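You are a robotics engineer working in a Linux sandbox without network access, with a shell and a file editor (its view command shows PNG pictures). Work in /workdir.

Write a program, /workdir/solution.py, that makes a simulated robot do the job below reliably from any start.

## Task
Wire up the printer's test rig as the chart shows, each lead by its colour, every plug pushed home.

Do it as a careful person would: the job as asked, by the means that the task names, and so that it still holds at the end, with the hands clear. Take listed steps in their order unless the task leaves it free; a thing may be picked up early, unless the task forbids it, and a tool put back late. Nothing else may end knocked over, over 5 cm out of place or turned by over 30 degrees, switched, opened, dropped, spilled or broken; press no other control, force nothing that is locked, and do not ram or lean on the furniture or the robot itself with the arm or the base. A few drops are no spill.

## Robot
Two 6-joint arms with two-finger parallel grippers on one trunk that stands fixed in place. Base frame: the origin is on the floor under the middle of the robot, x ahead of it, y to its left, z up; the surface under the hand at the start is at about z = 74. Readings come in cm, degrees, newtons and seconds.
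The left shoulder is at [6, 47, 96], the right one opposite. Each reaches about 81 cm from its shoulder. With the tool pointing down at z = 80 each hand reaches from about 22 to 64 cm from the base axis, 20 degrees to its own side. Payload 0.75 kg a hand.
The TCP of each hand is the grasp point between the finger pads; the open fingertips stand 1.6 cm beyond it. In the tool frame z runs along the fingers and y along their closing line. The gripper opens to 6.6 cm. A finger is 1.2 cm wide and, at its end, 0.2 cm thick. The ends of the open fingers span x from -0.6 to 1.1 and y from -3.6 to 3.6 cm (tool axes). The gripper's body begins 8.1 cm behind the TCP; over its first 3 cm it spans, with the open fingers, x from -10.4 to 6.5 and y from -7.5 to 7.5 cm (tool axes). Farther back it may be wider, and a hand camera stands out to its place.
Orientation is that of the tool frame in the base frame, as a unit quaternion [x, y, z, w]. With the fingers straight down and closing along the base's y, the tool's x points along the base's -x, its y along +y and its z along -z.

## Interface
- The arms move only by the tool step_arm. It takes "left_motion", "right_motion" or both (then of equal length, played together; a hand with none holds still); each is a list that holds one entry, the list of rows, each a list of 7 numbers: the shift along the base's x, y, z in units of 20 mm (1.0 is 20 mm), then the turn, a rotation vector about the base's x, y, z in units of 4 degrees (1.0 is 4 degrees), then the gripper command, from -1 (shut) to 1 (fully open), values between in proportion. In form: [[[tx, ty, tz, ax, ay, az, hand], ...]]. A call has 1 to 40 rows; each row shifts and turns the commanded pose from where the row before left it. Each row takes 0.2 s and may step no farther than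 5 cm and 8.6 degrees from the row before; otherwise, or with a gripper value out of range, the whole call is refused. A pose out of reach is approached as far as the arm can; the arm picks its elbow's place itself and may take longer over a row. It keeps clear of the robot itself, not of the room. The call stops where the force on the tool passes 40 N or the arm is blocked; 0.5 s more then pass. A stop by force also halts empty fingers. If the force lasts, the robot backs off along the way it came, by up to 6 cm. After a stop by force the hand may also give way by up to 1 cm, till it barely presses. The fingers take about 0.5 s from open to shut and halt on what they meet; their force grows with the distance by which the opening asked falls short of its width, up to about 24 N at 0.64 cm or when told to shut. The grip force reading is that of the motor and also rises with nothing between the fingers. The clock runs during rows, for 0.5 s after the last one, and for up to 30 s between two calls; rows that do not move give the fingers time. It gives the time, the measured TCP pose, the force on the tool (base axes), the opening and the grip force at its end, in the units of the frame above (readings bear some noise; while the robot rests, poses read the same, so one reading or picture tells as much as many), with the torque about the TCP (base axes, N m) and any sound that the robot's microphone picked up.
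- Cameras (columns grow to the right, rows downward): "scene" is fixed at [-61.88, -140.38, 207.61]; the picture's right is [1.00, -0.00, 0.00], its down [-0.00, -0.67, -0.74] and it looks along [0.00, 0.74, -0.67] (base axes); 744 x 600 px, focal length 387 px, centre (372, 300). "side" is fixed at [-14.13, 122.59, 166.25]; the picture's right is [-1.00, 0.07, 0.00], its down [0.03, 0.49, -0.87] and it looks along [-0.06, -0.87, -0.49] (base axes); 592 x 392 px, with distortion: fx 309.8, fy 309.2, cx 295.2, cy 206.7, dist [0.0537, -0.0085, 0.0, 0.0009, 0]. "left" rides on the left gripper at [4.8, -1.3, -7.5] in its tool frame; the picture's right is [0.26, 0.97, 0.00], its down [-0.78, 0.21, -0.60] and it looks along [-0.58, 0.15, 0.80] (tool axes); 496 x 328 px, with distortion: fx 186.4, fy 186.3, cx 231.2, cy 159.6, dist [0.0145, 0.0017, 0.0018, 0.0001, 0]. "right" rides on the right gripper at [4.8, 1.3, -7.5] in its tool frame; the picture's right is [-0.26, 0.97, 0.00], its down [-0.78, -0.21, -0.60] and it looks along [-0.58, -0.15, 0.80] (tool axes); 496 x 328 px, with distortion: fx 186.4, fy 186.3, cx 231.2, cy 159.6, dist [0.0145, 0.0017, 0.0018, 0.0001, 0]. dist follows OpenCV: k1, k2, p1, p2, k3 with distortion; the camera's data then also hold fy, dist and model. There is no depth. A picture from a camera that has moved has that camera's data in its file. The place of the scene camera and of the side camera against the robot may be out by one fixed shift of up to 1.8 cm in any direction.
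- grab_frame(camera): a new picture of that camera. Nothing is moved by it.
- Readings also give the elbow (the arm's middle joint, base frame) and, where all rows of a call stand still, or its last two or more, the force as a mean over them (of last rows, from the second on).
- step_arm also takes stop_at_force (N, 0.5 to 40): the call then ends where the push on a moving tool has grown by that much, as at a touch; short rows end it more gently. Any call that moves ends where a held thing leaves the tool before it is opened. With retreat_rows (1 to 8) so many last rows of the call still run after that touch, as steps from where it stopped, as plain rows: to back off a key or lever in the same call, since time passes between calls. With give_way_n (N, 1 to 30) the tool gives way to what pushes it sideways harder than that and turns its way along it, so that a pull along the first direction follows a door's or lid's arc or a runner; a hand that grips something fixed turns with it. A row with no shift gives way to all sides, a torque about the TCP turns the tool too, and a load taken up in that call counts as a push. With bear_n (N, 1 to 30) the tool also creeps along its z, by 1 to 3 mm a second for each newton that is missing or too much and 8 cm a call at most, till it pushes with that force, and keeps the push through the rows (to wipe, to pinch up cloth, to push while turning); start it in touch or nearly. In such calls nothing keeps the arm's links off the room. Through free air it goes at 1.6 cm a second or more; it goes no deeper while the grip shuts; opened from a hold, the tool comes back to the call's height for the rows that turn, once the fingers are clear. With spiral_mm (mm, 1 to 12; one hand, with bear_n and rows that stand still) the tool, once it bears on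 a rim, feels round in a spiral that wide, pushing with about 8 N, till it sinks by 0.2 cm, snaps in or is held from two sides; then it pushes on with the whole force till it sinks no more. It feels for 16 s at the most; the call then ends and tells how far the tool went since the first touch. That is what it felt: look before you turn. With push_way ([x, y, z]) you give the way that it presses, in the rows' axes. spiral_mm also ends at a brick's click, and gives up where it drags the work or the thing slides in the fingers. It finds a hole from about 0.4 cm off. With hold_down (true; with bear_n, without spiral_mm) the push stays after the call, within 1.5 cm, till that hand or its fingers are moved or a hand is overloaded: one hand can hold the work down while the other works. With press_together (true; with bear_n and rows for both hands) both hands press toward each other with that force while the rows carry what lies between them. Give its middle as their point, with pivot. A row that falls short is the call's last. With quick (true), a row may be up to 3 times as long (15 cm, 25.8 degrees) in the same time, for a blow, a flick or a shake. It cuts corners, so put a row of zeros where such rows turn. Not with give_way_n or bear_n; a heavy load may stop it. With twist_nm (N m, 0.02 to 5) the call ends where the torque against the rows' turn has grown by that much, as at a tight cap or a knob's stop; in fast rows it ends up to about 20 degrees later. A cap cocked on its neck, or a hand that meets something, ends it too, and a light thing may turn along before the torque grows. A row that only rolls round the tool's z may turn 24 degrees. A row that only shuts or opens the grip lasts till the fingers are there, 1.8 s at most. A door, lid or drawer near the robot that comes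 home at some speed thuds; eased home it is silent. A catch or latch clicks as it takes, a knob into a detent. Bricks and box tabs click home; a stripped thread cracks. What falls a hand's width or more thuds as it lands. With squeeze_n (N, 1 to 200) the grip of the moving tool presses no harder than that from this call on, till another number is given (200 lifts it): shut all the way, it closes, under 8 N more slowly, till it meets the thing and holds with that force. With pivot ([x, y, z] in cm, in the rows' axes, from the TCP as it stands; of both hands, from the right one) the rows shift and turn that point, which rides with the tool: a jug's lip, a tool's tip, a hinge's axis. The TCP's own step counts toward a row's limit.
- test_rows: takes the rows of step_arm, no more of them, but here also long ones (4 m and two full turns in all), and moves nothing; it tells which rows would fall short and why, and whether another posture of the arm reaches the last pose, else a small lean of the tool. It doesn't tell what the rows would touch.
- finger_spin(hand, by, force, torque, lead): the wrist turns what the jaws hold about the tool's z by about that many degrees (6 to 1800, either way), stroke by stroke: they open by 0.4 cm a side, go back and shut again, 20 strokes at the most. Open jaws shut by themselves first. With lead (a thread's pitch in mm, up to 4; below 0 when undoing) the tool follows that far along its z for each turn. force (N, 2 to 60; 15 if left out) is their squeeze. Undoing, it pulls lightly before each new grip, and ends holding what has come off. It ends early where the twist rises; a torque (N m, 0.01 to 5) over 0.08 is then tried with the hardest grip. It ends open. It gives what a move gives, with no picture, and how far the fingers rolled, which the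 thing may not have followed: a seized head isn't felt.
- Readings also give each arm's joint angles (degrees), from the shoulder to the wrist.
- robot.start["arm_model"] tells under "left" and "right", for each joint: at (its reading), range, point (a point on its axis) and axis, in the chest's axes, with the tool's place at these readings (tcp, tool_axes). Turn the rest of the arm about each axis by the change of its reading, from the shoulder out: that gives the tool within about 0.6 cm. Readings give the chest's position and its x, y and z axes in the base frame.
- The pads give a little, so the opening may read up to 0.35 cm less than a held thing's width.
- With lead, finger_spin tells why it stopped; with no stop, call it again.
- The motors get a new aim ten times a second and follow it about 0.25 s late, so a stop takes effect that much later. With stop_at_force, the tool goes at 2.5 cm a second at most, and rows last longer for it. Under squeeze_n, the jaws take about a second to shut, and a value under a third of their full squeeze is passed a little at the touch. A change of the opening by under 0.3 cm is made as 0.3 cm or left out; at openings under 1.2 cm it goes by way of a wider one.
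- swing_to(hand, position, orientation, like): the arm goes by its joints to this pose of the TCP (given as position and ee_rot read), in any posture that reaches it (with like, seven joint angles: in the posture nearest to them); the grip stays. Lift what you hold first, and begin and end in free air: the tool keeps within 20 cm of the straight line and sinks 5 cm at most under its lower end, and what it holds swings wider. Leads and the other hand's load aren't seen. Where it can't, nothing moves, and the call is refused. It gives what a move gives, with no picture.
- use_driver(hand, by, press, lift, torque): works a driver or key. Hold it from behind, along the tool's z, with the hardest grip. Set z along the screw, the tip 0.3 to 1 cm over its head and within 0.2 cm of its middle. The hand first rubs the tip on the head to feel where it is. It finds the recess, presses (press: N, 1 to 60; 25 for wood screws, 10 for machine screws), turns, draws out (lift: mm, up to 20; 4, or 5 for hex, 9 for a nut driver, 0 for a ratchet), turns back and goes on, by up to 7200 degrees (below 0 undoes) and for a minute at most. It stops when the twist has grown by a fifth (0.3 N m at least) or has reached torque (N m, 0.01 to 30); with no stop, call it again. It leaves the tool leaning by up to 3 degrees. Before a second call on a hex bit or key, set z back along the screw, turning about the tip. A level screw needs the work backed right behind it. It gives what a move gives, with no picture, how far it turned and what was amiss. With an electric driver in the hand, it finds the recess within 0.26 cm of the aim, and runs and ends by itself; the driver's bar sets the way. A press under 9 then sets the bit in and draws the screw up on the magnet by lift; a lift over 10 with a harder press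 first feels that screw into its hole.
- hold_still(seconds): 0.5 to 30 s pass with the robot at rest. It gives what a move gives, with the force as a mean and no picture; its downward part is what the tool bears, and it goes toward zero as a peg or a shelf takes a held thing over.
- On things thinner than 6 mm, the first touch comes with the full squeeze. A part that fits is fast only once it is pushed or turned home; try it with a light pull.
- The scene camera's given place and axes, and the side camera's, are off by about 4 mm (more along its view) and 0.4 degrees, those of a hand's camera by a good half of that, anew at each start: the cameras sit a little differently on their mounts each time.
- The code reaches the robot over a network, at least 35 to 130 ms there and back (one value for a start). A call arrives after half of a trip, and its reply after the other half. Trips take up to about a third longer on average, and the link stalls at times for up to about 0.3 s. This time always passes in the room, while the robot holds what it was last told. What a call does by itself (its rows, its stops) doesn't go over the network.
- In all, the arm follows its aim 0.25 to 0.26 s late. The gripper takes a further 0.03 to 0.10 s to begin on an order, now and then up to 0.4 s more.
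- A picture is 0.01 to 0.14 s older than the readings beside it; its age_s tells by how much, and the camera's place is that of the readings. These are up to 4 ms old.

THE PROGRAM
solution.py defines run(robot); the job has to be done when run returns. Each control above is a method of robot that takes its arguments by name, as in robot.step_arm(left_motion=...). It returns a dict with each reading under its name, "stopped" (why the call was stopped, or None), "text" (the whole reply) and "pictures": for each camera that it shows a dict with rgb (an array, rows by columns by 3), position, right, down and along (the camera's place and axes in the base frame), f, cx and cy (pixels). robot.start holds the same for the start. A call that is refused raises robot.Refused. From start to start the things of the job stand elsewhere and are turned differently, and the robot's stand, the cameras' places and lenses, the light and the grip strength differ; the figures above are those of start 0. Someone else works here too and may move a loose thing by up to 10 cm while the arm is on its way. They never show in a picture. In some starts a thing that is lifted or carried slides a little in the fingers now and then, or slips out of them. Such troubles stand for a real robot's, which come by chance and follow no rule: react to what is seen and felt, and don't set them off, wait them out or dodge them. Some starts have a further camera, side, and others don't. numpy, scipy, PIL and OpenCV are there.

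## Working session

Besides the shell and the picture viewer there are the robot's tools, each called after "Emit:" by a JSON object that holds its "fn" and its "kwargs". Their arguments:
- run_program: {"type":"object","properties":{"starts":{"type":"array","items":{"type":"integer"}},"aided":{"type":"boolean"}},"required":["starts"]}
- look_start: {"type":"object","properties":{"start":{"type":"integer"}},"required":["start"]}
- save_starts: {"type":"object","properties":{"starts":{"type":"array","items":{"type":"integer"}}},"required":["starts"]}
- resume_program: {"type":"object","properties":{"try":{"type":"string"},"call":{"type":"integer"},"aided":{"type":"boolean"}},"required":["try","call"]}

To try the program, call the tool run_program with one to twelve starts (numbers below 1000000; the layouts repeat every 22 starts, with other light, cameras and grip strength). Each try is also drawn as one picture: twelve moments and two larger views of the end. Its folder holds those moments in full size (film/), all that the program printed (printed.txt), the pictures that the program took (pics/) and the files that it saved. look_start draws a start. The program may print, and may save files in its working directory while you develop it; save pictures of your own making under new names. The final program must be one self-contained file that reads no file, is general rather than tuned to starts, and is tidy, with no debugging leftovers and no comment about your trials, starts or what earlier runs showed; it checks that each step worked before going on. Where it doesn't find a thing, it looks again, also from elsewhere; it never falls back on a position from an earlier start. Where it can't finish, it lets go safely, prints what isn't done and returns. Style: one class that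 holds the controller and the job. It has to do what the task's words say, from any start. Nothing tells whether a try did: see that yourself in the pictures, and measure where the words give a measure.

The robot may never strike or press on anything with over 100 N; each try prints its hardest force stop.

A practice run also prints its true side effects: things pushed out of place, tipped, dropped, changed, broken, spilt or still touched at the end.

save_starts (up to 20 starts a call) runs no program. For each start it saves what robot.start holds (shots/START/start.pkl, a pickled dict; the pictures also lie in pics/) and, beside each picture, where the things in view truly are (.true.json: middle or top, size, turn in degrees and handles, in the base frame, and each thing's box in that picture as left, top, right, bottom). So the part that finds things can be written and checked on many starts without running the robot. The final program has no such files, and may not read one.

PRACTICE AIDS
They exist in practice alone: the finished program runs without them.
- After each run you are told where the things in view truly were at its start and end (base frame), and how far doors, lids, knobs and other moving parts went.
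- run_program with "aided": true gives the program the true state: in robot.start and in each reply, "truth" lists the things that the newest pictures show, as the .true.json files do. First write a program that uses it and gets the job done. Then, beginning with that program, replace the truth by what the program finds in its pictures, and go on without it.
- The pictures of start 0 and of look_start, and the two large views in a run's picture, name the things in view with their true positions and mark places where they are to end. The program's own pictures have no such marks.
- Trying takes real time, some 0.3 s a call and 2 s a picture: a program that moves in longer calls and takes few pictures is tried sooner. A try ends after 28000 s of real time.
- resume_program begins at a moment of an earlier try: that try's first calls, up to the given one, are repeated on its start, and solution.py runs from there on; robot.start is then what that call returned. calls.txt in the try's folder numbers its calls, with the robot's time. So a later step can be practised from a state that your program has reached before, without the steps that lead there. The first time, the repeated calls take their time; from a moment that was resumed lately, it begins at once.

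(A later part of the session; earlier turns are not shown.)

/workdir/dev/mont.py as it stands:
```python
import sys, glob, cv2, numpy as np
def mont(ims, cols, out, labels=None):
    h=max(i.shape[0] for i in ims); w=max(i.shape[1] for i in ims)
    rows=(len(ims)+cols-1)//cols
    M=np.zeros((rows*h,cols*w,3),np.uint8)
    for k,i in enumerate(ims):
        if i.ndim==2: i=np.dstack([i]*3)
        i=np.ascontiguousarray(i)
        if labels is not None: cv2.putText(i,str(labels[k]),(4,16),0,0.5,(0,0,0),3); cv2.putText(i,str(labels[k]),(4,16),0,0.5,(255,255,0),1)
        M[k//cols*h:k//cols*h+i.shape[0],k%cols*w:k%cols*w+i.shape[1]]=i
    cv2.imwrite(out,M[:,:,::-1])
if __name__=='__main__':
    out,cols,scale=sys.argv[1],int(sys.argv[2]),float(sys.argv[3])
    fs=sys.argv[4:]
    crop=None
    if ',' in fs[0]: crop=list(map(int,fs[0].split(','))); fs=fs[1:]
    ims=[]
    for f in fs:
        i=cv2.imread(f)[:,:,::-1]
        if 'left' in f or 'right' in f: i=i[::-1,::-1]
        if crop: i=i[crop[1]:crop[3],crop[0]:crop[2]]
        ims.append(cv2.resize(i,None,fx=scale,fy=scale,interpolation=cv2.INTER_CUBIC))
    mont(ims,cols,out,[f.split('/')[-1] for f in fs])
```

Emit:
{"fn": "run_program", "kwargs": {"starts": [110,123,125,128,111,120,124,118,126,113,117,122]}}

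```text
start 110: the program ran to its end; ended at 901 s after 656 calls; force stops 0; side effects: none; picture: runs/026_start110/film.png
truly, at the start (base frame, cm): black lead middle [37.4, 6.6, 74.3]; black plug middle [46.2, 14.7, 74.6], turned -59.0 degrees; black plug middle [48.7, 10.4, 74.6], turned -59.0 degrees; blue lead middle [38.7, 31.0, 74.3]; blue plug middle [49.7, 35.6, 74.6], turned -79.0 degrees; blue plug middle [50.6, 30.7, 74.6], turned -79.0 degrees; green lead middle [31.6, -5.3, 74.4]; green plug middle [42.9, -8.9, 74.6], turned -121.0 degrees; green plug middle [40.3, -13.4, 74.6], turned -121.0 degrees; red lead middle [36.8, -30.5, 74.3]; red plug middle [48.1, -26.2, 74.6], turned -81.0 degrees; red plug middle [48.8, -31.2, 74.6], turned -81.0 degrees; yellow lead middle [34.6, -7.1, 74.4]; yellow plug middle [43.2, 1.2, 74.6], turned -60.0 degrees; yellow plug middle [46.0, -3.0, 74.6], turned -58.0 degrees; thumb nut middle [41.5, 47.0, 74.5], turned -90.0 degrees
truly, at the end (base frame, cm): black lead middle [41.7, 20.3, 75.7]; black plug middle [52.3, 30.0, 77.4], turned -90.0 degrees; black plug middle [52.3, 10.5, 77.4], turned -90.0 degrees; blue lead middle [41.0, 13.6, 75.8]; blue plug middle [52.2, 20.0, 77.5], turned -90.0 degrees; blue plug middle [52.3, 7.1, 77.4], turned -90.0 degrees; green lead middle [41.2, -7.2, 75.7]; green plug middle [52.3, 0.3, 77.4], turned -90.0 degrees; green plug middle [52.2, -14.0, 77.4], turned -90.0 degrees; red lead middle [41.5, -12.0, 75.7]; red plug middle [52.5, -3.1, 77.4], turned -90.0 degrees; red plug middle [52.4, -21.0, 77.4], turned -90.0 degrees; yellow lead middle [42.1, -17.1, 75.9]; yellow plug middle [52.5, -6.5, 77.4], turned -90.0 degrees; yellow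 plug middle [52.4, -28.0, 77.4], turned -90.0 degrees; star nut middle [45.5, -46.5, 74.6], turned -70.0 degrees
All leads are plugged in.

start 123: the program ran to its end; ended at 828 s after 616 calls; force stops 0; side effects: none; picture: runs/026_start123/film.png
truly, at the start (base frame, cm): black lead middle [27.1, 7.8, 74.4]; black plug middle [38.0, 13.4, 74.6], turned -74.0 degrees; black plug middle [38.7, 8.3, 74.6], turned -72.0 degrees; blue lead middle [36.5, 32.6, 74.3]; blue plug middle [48.4, 33.1, 74.6], turned -100.0 degrees; blue plug middle [47.6, 28.1, 74.6], turned -100.0 degrees; green lead middle [32.3, 0.0, 74.5]; green plug middle [43.2, -5.3, 74.6], turned -129.0 degrees; green plug middle [39.8, -9.1, 74.6], turned -126.0 degrees; red lead middle [34.7, -22.6, 74.3]; red plug middle [46.5, -25.0, 74.6], turned -114.0 degrees; red plug middle [44.5, -29.6, 74.6], turned -114.0 degrees; yellow lead middle [35.9, 0.2, 74.4]; yellow plug middle [46.2, 6.4, 74.6], turned -72.0 degrees; yellow plug middle [47.9, 1.8, 74.6], turned -70.0 degrees; thumb nut middle [41.5, 47.0, 74.5], turned -90.0 degrees
truly, at the end (base frame, cm): black lead middle [41.9, 19.6, 75.9]; black plug middle [52.3, 30.0, 77.4], turned -90.0 degrees; black plug middle [52.3, 10.5, 77.4], turned -90.0 degrees; blue lead middle [41.8, 16.2, 75.5]; blue plug middle [52.3, 20.0, 77.4], turned -90.0 degrees; blue plug middle [52.3, 7.1, 77.4], turned -90.0 degrees; green lead middle [41.2, -7.0, 75.6]; green plug middle [52.3, 0.3, 77.4], turned -90.0 degrees; green plug middle [52.2, -14.0, 77.4], turned -90.0 degrees; red lead middle [41.5, -11.9, 75.8]; red plug middle [52.4, -3.1, 77.4], turned -90.0 degrees; red plug middle [52.4, -21.0, 77.4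], turned -90.0 degrees; yellow lead middle [42.0, -17.3, 75.9]; yellow plug middle [52.5, -6.5, 77.4], turned -90.0 degrees; yellow plug middle [52.4, -28.0, 77.4], turned -90.0 degrees; thumb nut middle [41.5, 47.0, 74.5], turned -90.0 degrees
Setback: the fingers came down on something.
All leads are plugged in.

start 125: the program ran to its end; ended at 815 s after 609 calls; force stops 0; side effects: none; picture: runs/026_start125/film.png
truly, at the start (base frame, cm): black lead middle [32.6, 22.3, 74.4]; black plug middle [43.9, 26.2, 74.6], turned -81.0 degrees; black plug middle [44.4, 21.2, 74.6], turned -84.0 degrees; blue lead middle [34.1, 29.5, 74.3]; blue plug middle [44.0, 36.1, 74.6], turned -68.0 degrees; blue plug middle [45.8, 31.4, 74.6], turned -68.0 degrees; green lead middle [33.3, 2.5, 74.3]; green plug middle [44.9, -0.2, 74.6], turned -116.0 degrees; green plug middle [42.7, -4.8, 74.6], turned -116.0 degrees; red lead middle [38.1, -11.8, 74.3]; red plug middle [50.1, -12.5, 74.6], turned -105.0 degrees; red plug middle [48.8, -17.3, 74.6], turned -105.0 degrees; yellow lead middle [31.6, 16.5, 74.4]; yellow plug middle [44.0, 13.4, 74.6], turned -111.0 degrees; yellow plug middle [40.3, 9.4, 74.6], turned -110.0 degrees; thumb nut middle [41.5, 52.0, 74.5], turned -90.0 degrees
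truly, at the end (base frame, cm): black lead middle [41.7, 25.3, 75.7]; black plug middle [52.3, 35.0, 77.4], turned -90.0 degrees; black plug middle [52.3, 15.5, 77.4], turned -90.0 degrees; blue lead middle [41.0, 18.6, 75.8]; blue plug middle [52.2, 25.0, 77.4], turned -90.0 degrees; blue plug middle [52.2, 12.2, 77.4], turned -90.0 degrees; green lead middle [41.2, -1.7, 75.7]; green plug middle [52.2, 5.3, 77.4], turned -90.0 degrees; green plug middle [52.3, -9.0, 77.4], turned -90.0 degrees; red lead middle [41.5, -7.1, 75.8]; red plug middle [52.5, 1.9, 77.4], turned -90.0 degrees; red plug middle [52.5, -16.0, 77.4], turned -90.0 degrees; yellow lead middle [42.0, -12.2, 75.9]; yellow plug middle [52.4, -1.5, 77.4], turned -89.0 degrees; yellow plug middle [52.5, -23.0, 77.4], turned -90.0 degrees; star nut middle [45.5, -41.5, 74.6], turned -70.0 degrees
All leads are plugged in.

start 128: the program ran to its end; ended at 642 s after 483 calls; force stops 0; side effects: none; picture: runs/026_start128/film.png
truly, at the start (base frame, cm): black lead middle [40.3, 4.4, 74.3]; black plug middle [48.9, 12.7, 74.6], turned -58.0 degrees; black plug middle [51.5, 8.4, 74.6], turned -58.0 degrees; blue lead middle [38.8, 22.5, 74.3]; blue plug middle [49.4, 27.8, 74.6], turned -76.0 degrees; blue plug middle [50.6, 22.9, 74.6], turned -76.0 degrees; green lead middle [38.1, -16.1, 74.3]; green plug middle [49.0, -11.5, 74.6], turned -79.0 degrees; green plug middle [50.0, -16.4, 74.6], turned -79.0 degrees; red lead middle [39.1, -28.6, 74.3]; red plug middle [50.3, -24.2, 74.6], turned -80.0 degrees; red plug middle [51.1, -29.1, 74.6], turned -81.0 degrees; yellow lead middle [35.5, -0.8, 74.4]; yellow plug middle [45.5, 6.0, 74.6], turned -68.0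 degrees; yellow plug middle [47.4, 1.3, 74.6], turned -67.0 degrees; star nut middle [45.5, -46.5, 74.6], turned -70.0 degrees
truly, at the end (base frame, cm): black lead middle [41.8, 19.3, 75.8]; black plug middle [52.3, 30.0, 77.4], turned -89.0 degrees; black plug middle [52.3, 10.5, 77.4], turned -90.0 degrees; blue lead middle [41.3, 15.0, 75.9]; blue plug middle [52.3, 20.0, 77.4], turned -90.0 degrees; blue plug middle [52.3, 7.1, 77.4], turned -90.0 degrees; green lead middle [41.9, -9.1, 76.0]; green plug middle [52.3, 0.3, 77.4], turned -90.0 degrees; green plug middle [52.3, -14.0, 77.4], turned -90.0 degrees; red lead middle [41.5, -12.1, 75.9]; red plug middle [52.5, -3.1, 77.4], turned -90.0 degrees; red plug middle [52.4, -21.0, 77.4], turned -90.0 degrees; yellow lead middle [42.4, -15.5, 76.3]; yellow plug middle [52.5, -6.5, 77.4], turned -90.0 degrees; yellow plug middle [52.5, -28.0, 77.4], turned -90.0 degrees; thumb nut middle [41.5, 47.0, 74.5], turned -90.0 degrees
All leads are plugged in.

start 111: the program ran to its end; ended at 659 s after 507 calls; force stops 0; side effects: none; picture: runs/026_start111/film.png
truly, at the start (base frame, cm): black lead middle [31.2, 3.1, 74.3]; black plug middle [41.3, 9.4, 74.6], turned -70.0 degrees; black plug middle [43.0, 4.7, 74.6], turned -73.0 degrees; blue lead middle [26.2, 13.3, 74.3]; blue plug middle [35.0, 21.4, 74.6], turned -60.0 degrees; blue plug middle [37.5, 17.0, 74.6], turned -60.0 degrees; green lead middle [28.8, -12.7, 74.3]; green plug middle [39.8, -17.1, 74.6], turned -123.0 degrees; green plug middle [37.1, -21.2, 74.6], turned -123.0 degrees; red lead middle [30.3, -38.2, 74.3]; red plug middle [41.4, -33.4, 74.6], turned -79.0 degrees; red plug middle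 [42.3, -38.4, 74.6], turned -79.0 degrees; yellow lead middle [30.1, -4.5, 74.4]; yellow plug middle [42.3, -3.2, 74.6], turned -95.0 degrees; yellow plug middle [41.5, -8.1, 74.6], turned -95.0 degrees; star nut middle [40.5, -56.5, 74.6], turned -70.0 degrees
truly, at the end (base frame, cm): black lead middle [36.7, 10.2, 75.8]; black plug middle [47.3, 20.0, 77.4], turned -90.0 degrees; black plug middle [47.3, 0.5, 77.4], turned -90.0 degrees; blue lead middle [36.0, 3.7, 75.8]; blue plug middle [47.3, 10.0, 77.4], turned -90.0 degrees; blue plug middle [47.2, -2.9, 77.4], turned -90.0 degrees; green lead middle [36.2, -17.0, 75.7]; green plug middle [47.3, -9.7, 77.4], turned -90.0 degrees; green plug middle [47.3, -24.0, 77.4], turned -90.0 degrees; red lead middle [36.8, -23.5, 75.8]; red plug middle [47.5, -13.1, 77.4], turned -90.0 degrees; red plug middle [47.5, -31.0, 77.4], turned -90.0 degrees; yellow lead middle [37.2, -26.3, 75.9]; yellow plug middle [47.5, -16.5, 77.4], turned -90.0 degrees; yellow plug middle [47.5, -38.0, 77.4], turned -90.0 degrees; thumb nut middle [36.5, 37.0, 74.5], turned -90.0 degrees
Setback: the green plug does not sit right in the fingers.
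All leads are plugged in.

start 120: the program ran to its end; ended at 755 s after 589 calls; force stops 0; side effects: none; picture: runs/026_start120/film.png
truly, at the start (base frame, cm): black lead middle [34.6, 15.4, 74.3]; black plug middle [45.8, 11.7, 74.6], turned -124.0 degrees; black plug middle [43.6, 7.2, 74.6], turned -121.0 degrees; blue lead middle [26.7, 25.4, 74.3]; blue plug middle [38.1, 21.4, 74.6], turned -121.0 degrees; blue plug middle [34.8, 16.7, 74.6], turned -125.0 degrees; green lead middle [34.4, -21.8, 74.4]; green plug middle [43.6, -14.4, 74.6], turned -59.0 degrees; green plug middle [44.7, -16.8, 74.6], turned -53.0 degrees; red lead middle [38.6, -25.0, 74.4]; red plug middle [50.7, -23.1, 74.6], turned -90.0 degrees; red plug middle [50.1, -28.2, 74.6], turned -94.0 degrees; yellow lead middle [35.1, -0.2, 74.3]; yellow plug middle [47.2, -0.9, 74.6], turned -106.0 degrees; yellow plug middle [45.8, -5.8, 74.6], turned -106.0 degrees; thumb nut middle [41.5, 42.0, 74.5], turned -90.0 degrees
truly, at the end (base frame, cm): black lead middle [41.7, 15.3, 75.8]; black plug middle [52.3, 25.0, 77.4], turned -90.0 degrees; black plug middle [52.3, 5.5, 77.4], turned -90.0 degrees; blue lead middle [41.0, 8.6, 75.8]; blue plug middle [52.2, 15.0, 77.4], turned -90.0 degrees; blue plug middle [52.3, 2.1, 77.4], turned -90.0 degrees; green lead middle [41.2, -12.0, 75.7]; green plug middle [52.3, -4.7, 77.4], turned -90.0 degrees; green plug middle [52.3, -19.0, 77.4], turned -90.0 degrees; red lead middle [41.8, -18.1, 75.9]; red plug middle [52.4, -8.1, 77.4], turned -89.0 degrees; red plug middle [52.5, -26.0, 77.4], turned -90.0 degrees; yellow lead middle [42.0, -22.2, 76.0]; yellow plug middle [52.5, -11.5, 77.4], turned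 -90.0 degrees; yellow plug middle [52.5, -33.0, 77.4], turned -90.0 degrees; thumb nut middle [41.5, 42.0, 74.5], turned -90.0 degrees
All leads are plugged in.

start 124: the program ran to its end; ended at 846 s after 608 calls; force stops 0; side effects: none; picture: runs/026_start124/film.png
truly, at the start (base frame, cm): black lead middle [29.0, 12.5, 74.3]; black plug middle [39.7, 17.7, 74.6], turned -76.0 degrees; black plug middle [41.0, 12.9, 74.6], turned -76.0 degrees; blue lead middle [34.5, 27.5, 74.3]; blue plug middle [43.5, 35.3, 74.6], turned -61.0 degrees; blue plug middle [45.9, 30.9, 74.6], turned -61.0 degrees; green lead middle [31.4, 2.2, 74.3]; green plug middle [43.2, 3.3, 74.6], turned -96.0 degrees; green plug middle [42.7, -1.6, 74.6], turned -97.0 degrees; red lead middle [37.9, -14.8, 74.3]; red plug middle [49.9, -13.5, 74.6], turned -96.0 degrees; red plug middle [49.4, -18.4, 74.6], turned -96.0 degrees; yellow lead middle [36.2, 16.5, 74.7]; yellow plug middle [48.0, 17.2, 74.6], turned -98.0 degrees; yellow plug middle [47.3, 12.3, 74.6], turned -98.0 degrees; wiring chart middle [74.6, 3.6, 87.3], turned -91.0 degrees
truly, at the end (base frame, cm): black lead middle [41.7, 30.3, 75.8]; black plug middle [52.2, 40.0, 77.4], turned -90.0 degrees; black plug middle [52.3, 20.5, 77.4], turned -90.0 degrees; blue lead middle [41.0, 23.7, 75.7]; blue plug middle [52.2, 30.0, 77.4], turned -90.0 degrees; blue plug middle [52.2, 17.1, 77.4], turned -90.0 degrees; green lead middle [41.2, 2.9, 75.7]; green plug middle [52.3, 10.3, 77.4], turned -90.0 degrees; green plug middle [52.3, -4.0, 77.4], turned -90.0 degrees; red lead middle [41.8, -3.1, 75.9]; red plug middle [52.4, 6.9, 77.4], turned -90.0 degrees; red plug middle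 [52.5, -11.0, 77.4], turned -90.0 degrees; yellow lead middle [42.2, -6.6, 76.3]; yellow plug middle [52.4, 3.5, 77.4], turned -90.0 degrees; yellow plug middle [52.5, -18.0, 77.4], turned -90.0 degrees; star nut middle [45.5, -36.5, 74.6], turned -70.0 degrees
All leads are plugged in.

start 118: the program ran to its end; ended at 637 s after 473 calls; force stops 0; side effects: none; picture: runs/026_start118/film.png
truly, at the start (base frame, cm): black lead middle [27.0, 7.8, 74.3]; black plug middle [38.0, 12.4, 74.6], turned -80.0 degrees; black plug middle [38.9, 7.4, 74.6], turned -80.0 degrees; blue lead middle [34.0, 30.9, 74.3]; blue plug middle [45.6, 28.3, 74.6], turned -114.0 degrees; blue plug middle [43.6, 23.8, 74.6], turned -115.0 degrees; green lead middle [34.3, -6.1, 74.4]; green plug middle [46.0, -4.9, 74.6], turned -98.0 degrees; green plug middle [45.8, -9.9, 74.6], turned -95.0 degrees; red lead middle [36.3, -25.0, 74.3]; red plug middle [46.8, -19.1, 74.6], turned -73.0 degrees; red plug middle [48.3, -23.9, 74.6], turned -73.0 degrees; yellow lead middle [39.1, -2.3, 74.3]; yellow plug middle [46.9, 7.0, 74.6], turned -52.0 degrees; yellow plug middle [49.9, 3.0, 74.6], turned -52.0 degrees; star nut middle [45.5, -46.5, 74.6], turned -70.0 degrees
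truly, at the end (base frame, cm): black lead middle [41.8, 19.4, 75.9]; black plug middle [52.3, 30.0, 77.4], turned -90.0 degrees; blue lead middle [41.8, 16.6, 75.8]; blue plug middle [52.2, 20.0, 77.4], turned -90.0 degrees; blue plug middle [52.2, 7.1, 77.4], turned -90.0 degrees; green lead middle [41.2, -7.0, 75.7]; green plug middle [52.3, 0.3, 77.4], turned -90.0 degrees; red lead middle [41.5, -12.0, 75.8]; red plug middle [52.4, -3.1, 77.4], turned -90.0 degrees; red plug middle [52.5, -21.0, 77.4], turned -90.0 degrees; yellow lead middle [42.0, -17.2, 75.9]; yellow plug middle [52.5, -28.0, 77.4], turned -90.0 degrees; star nut middle [45.5, -46.5, 74.6], turned -70.0 degrees; hot end fan middle [53.0, 48.5, 74.5], turned -105.0 degrees; star nut middle [45.5, -53.0, 74.6], turned -90.0 degrees; extruder cover middle [54.5, -50.0, 74.4], turned -84.0 degrees
All leads are plugged in.

start 126: the program ran to its end; ended at 837 s after 601 calls; force stops 0; side effects: none; picture: runs/026_start126/film.png
truly, at the start (base frame, cm): black lead middle [29.5, 4.9, 74.4]; black plug middle [41.4, 6.4, 74.6], turned -93.0 degrees; black plug middle [40.8, 1.6, 74.6], turned -96.0 degrees; blue lead middle [39.4, 24.6, 74.3]; blue plug middle [50.8, 27.8, 74.6], turned -86.0 degrees; blue plug middle [51.1, 22.8, 74.6], turned -87.0 degrees; green lead middle [31.3, -13.2, 74.3]; green plug middle [40.3, -5.4, 74.6], turned -61.0 degrees; green plug middle [42.7, -9.8, 74.6], turned -61.0 degrees; red lead middle [29.4, -21.6, 74.3]; red plug middle [40.1, -16.1, 74.6], turned -75.0 degrees; red plug middle [41.4, -20.9, 74.6], turned -75.0 degrees; yellow lead middle [36.4, 1.8, 74.3]; yellow plug middle [48.5, 1.2, 74.6], turned -105.0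 degrees; yellow plug middle [47.0, -3.6, 74.6], turned -103.0 degrees; thumb nut middle [41.5, 47.0, 74.5], turned -90.0 degrees
truly, at the end (base frame, cm): black lead middle [41.7, 20.3, 75.8]; black plug middle [52.3, 30.0, 77.4], turned -90.0 degrees; black plug middle [52.3, 10.5, 77.4], turned -90.0 degrees; blue lead middle [41.0, 13.4, 75.7]; blue plug middle [52.3, 20.0, 77.4], turned -90.0 degrees; blue plug middle [52.3, 7.1, 77.4], turned -90.0 degrees; green lead middle [42.0, -9.1, 75.9]; green plug middle [52.2, 0.3, 77.4], turned -89.0 degrees; green plug middle [52.2, -14.0, 77.4], turned -90.0 degrees; red lead middle [41.5, -12.0, 75.8]; red plug middle [52.5, -3.1, 77.4], turned -90.0 degrees; red plug middle [52.5, -21.0, 77.4], turned -90.0 degrees; yellow lead middle [42.4, -15.5, 76.0]; yellow plug middle [52.5, -6.5, 77.4], turned -90.0 degrees; yellow plug middle [52.5, -28.0, 77.4], turned -90.0 degrees; thumb nut middle [41.5, 47.0, 74.5], turned -90.0 degrees
All leads are plugged in.

start 113: the program ran to its end; ended at 645 s after 495 calls; force stops 0; side effects: none; picture: runs/026_start113/film.png
truly, at the start (base frame, cm): black lead middle [38.3, 22.7, 74.3]; black plug middle [50.2, 24.1, 74.6], turned -95.0 degrees; black plug middle [49.7, 19.1, 74.6], turned -96.0 degrees; blue lead middle [30.9, 30.8, 74.3]; blue plug middle [42.6, 32.7, 74.6], turned -93.0 degrees; blue plug middle [42.4, 27.7, 74.6], turned -93.0 degrees; green lead middle [28.8, 3.5, 74.3]; green plug middle [40.3, 6.5, 74.6], turned -88.0 degrees; green plug middle [40.5, 1.5, 74.6], turned -88.0 degrees; red lead middle [31.2, -23.8, 74.3]; red plug middle [40.9, -16.6, 74.6], turned -66.0 degrees; red plug middle [43.0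, -21.2, 74.6], turned -66.0 degrees; yellow lead middle [35.6, 6.0, 74.5]; yellow plug middle [45.0, 13.3, 74.6], turned -65.0 degrees; yellow plug middle [47.1, 8.8, 74.6], turned -65.0 degrees; thumb nut middle [41.5, 52.0, 74.5], turned -90.0 degrees
truly, at the end (base frame, cm): black lead middle [41.9, 24.1, 75.8]; black plug middle [52.3, 35.0, 77.4], turned -90.0 degrees; black plug middle [52.3, 15.5, 77.4], turned -90.0 degrees; blue lead middle [41.3, 19.8, 75.8]; blue plug middle [52.3, 25.0, 77.4], turned -90.0 degrees; blue plug middle [52.2, 12.1, 77.4], turned -90.0 degrees; green lead middle [43.9, -5.3, 76.2]; green plug middle [52.2, 5.3, 77.4], turned -90.0 degrees; green plug middle [52.3, -9.0, 77.4], turned -90.0 degrees; red lead middle [42.2, -9.1, 75.6]; red plug middle [52.5, 1.9, 77.4], turned -90.0 degrees; red plug middle [52.5, -16.0, 77.4], turned -90.0 degrees; yellow lead middle [43.1, -10.1, 76.3]; yellow plug middle [52.4, -1.5, 77.4], turned -90.0 degrees; yellow plug middle [52.5, -23.0, 77.4], turned -90.0 degrees; star nut middle [45.5, -41.5, 74.6], turned -70.0 degrees
All leads are plugged in.

start 117: the program ran to its end; ended at 828 s after 626 calls; force stops 0; side effects: none; picture: runs/026_start117/film.png
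truly, at the start (base frame, cm): black lead middle [38.1, 16.3, 74.4]; black plug middle [48.0, 22.8, 74.6], turned -68.0 degrees; black plug middle [50.0, 18.2, 74.6], turned -68.0 degrees; blue lead middle [33.5, 45.6, 74.3]; blue plug middle [45.3, 44.5, 74.6], turned -107.0 degrees; blue plug middle [43.8, 39.8, 74.6], turned -107.0 degrees; green lead middle [28.2, -4.6, 74.3]; green plug middle [37.9, 2.2, 74.6], turned -67.0 degrees; green plug middle [39.9, -2.4, 74.6], turned -67.0 degrees; red lead middle [37.9, -17.6, 74.3]; red plug middle [49.0, -13.0, 74.6], turned -79.0 degrees; red plug middle [50.0, -17.9, 74.6], turned -79.0 degrees; yellow lead middle [35.3, 11.9, 74.3]; yellow plug middle [47.3, 13.1, 74.6], turned -96.0 degrees; yellow plug middle [46.7, 8.1, 74.6], turned -97.0 degrees; star nut middle [45.5, -36.5, 74.6], turned -70.0 degrees
truly, at the end (base frame, cm): black lead middle [41.7, 30.2, 75.8]; black plug middle [52.3, 40.0, 77.4], turned -89.0 degrees; black plug middle [52.3, 20.5, 77.4], turned -90.0 degrees; blue lead middle [41.0, 23.5, 75.8]; blue plug middle [52.3, 30.0, 77.4], turned -90.0 degrees; blue plug middle [52.3, 17.1, 77.4], turned -90.0 degrees; green lead middle [41.2, 3.1, 75.6]; green plug middle [52.3, 10.3, 77.4], turned -90.0 degrees; green plug middle [52.2, -4.0, 77.4], turned -90.0 degrees; red lead middle [41.8, -3.4, 75.7]; red plug middle [52.5, 6.9, 77.4], turned -90.0 degrees; red plug middle [52.4, -11.0, 77.4], turned -90.0 degrees; yellow lead middle [42.2, -6.3, 75.9]; yellow plug middle [52.5, 3.5, 77.4], turned -90.0 degrees; yellow plug middle [52.5, -18.0, 77.4], turned -90.0 degrees; star nut middle [45.5, -36.5, 74.6], turned -70.0 degrees
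All leads are plugged in.

start 122: the program ran to its end; ended at 947 s after 639 calls; force stops 0; side effects: none; picture: runs/026_start122/film.png
truly, at the start (base frame, cm): black lead middle [34.0, -4.0, 74.3]; black plug middle [40.9, 6.0, 74.6], turned -45.0 degrees; black plug middle [44.0, 2.0, 74.6], turned -49.0 degrees; blue lead middle [32.0, 15.7, 74.3]; blue plug middle [43.3, 19.3, 74.6], turned -84.0 degrees; blue plug middle [43.8, 14.3, 74.6], turned -84.0 degrees; green lead middle [29.8, -19.1, 74.3]; green plug middle [41.8, -18.4, 74.6], turned -98.0 degrees; green plug middle [40.8, -23.2, 74.6], turned -99.0 degrees; red lead middle [29.1, -24.8, 74.4]; red plug middle [40.5, -27.8, 74.6], turned -117.0 degrees; red plug middle [38.8, -32.3, 74.6], turned -117.0 degrees; yellow lead middle [30.5, -0.4, 74.4]; yellow plug middle [41.9, -3.5, 74.6], turned -114.0 degrees; yellow plug middle [40.5, -7.2, 74.6], turned -116.0 degrees; wiring chart middle [70.5, -8.0, 87.3], turned -83.0 degrees
truly, at the end (base frame, cm): black lead middle [36.9, 13.9, 76.1]; black plug middle [47.3, 25.0, 77.4], turned -89.0 degrees; blue lead middle [36.2, 9.6, 75.8]; blue plug middle [47.3, 15.0, 77.4], turned -90.0 degrees; green lead middle [37.8, -15.5, 76.0]; green plug middle [47.3, -4.7, 77.4], turned -90.0 degrees; green plug middle [47.3, -19.0, 77.4], turned -90.0 degrees; red lead middle [37.8, -17.1, 76.2]; red plug middle [47.4, -26.0, 77.4], turned -90.0 degrees; red plug middle [47.5, -8.1, 77.4], turned -90.0 degrees; yellow lead middle [37.2, -21.3, 76.3]; yellow plug middle [47.5, -11.5, 77.4], turned -90.0 degrees; yellow plug middle [47.4, -33.0, 77.4], turned -91.0 degrees; thumb nut middle [35.0, 48.0, 74.5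], turned -90.0 degrees; hot end fan middle [48.0, 43.5, 74.5], turned -105.0 degrees; star nut middle [40.5, -51.5, 74.6], turned -70.0 degrees
All leads are plugged in.
```

```bash
cd /workdir; ls runs/026_start118; ls runs/026_start118/pics | tail -24 | tr '\n' ' '; cat > dev/t_pics.py <<'EOF'
import sys,glob,cv2,numpy as np
from mont import mont
ims=[];nm=[]
for a in sys.argv[1:]:
    r,idx=a.split(':'); P=sorted(glob.glob(f'/workdir/runs/{r}/pics/*.png'))
    for i in idx.split(','):
        ims.append(np.ascontiguousarray(cv2.imread(P[int(i)])[::-1,::-1,::-1][60:300,30:466])); nm.append(r[4:]+' '+P[int(i)].split('/')[-1][:-4])
mont(ims,3,'/workdir/v/a.png',nm)
EOF
cd dev; python3 t_pics.py 026_start118:-8,-7,-3 026_start122:-10,-4,-3
```

```text
calls.txt
film
film.png
pics
printed.txt
solution.py
498_left.json 498_left.png 499_right.json 499_right.png 501_right.json 501_right.png 503_right.json 503_right.png 505_right.json 505_right.png 507_right.json 507_right.png 509_right.json 509_right.png 512_left.json 512_left.png 514_left.json 514_left.png 516_left.json 516_left.png 518_left.json 518_left.png 520_left.json 520_left.png 
```

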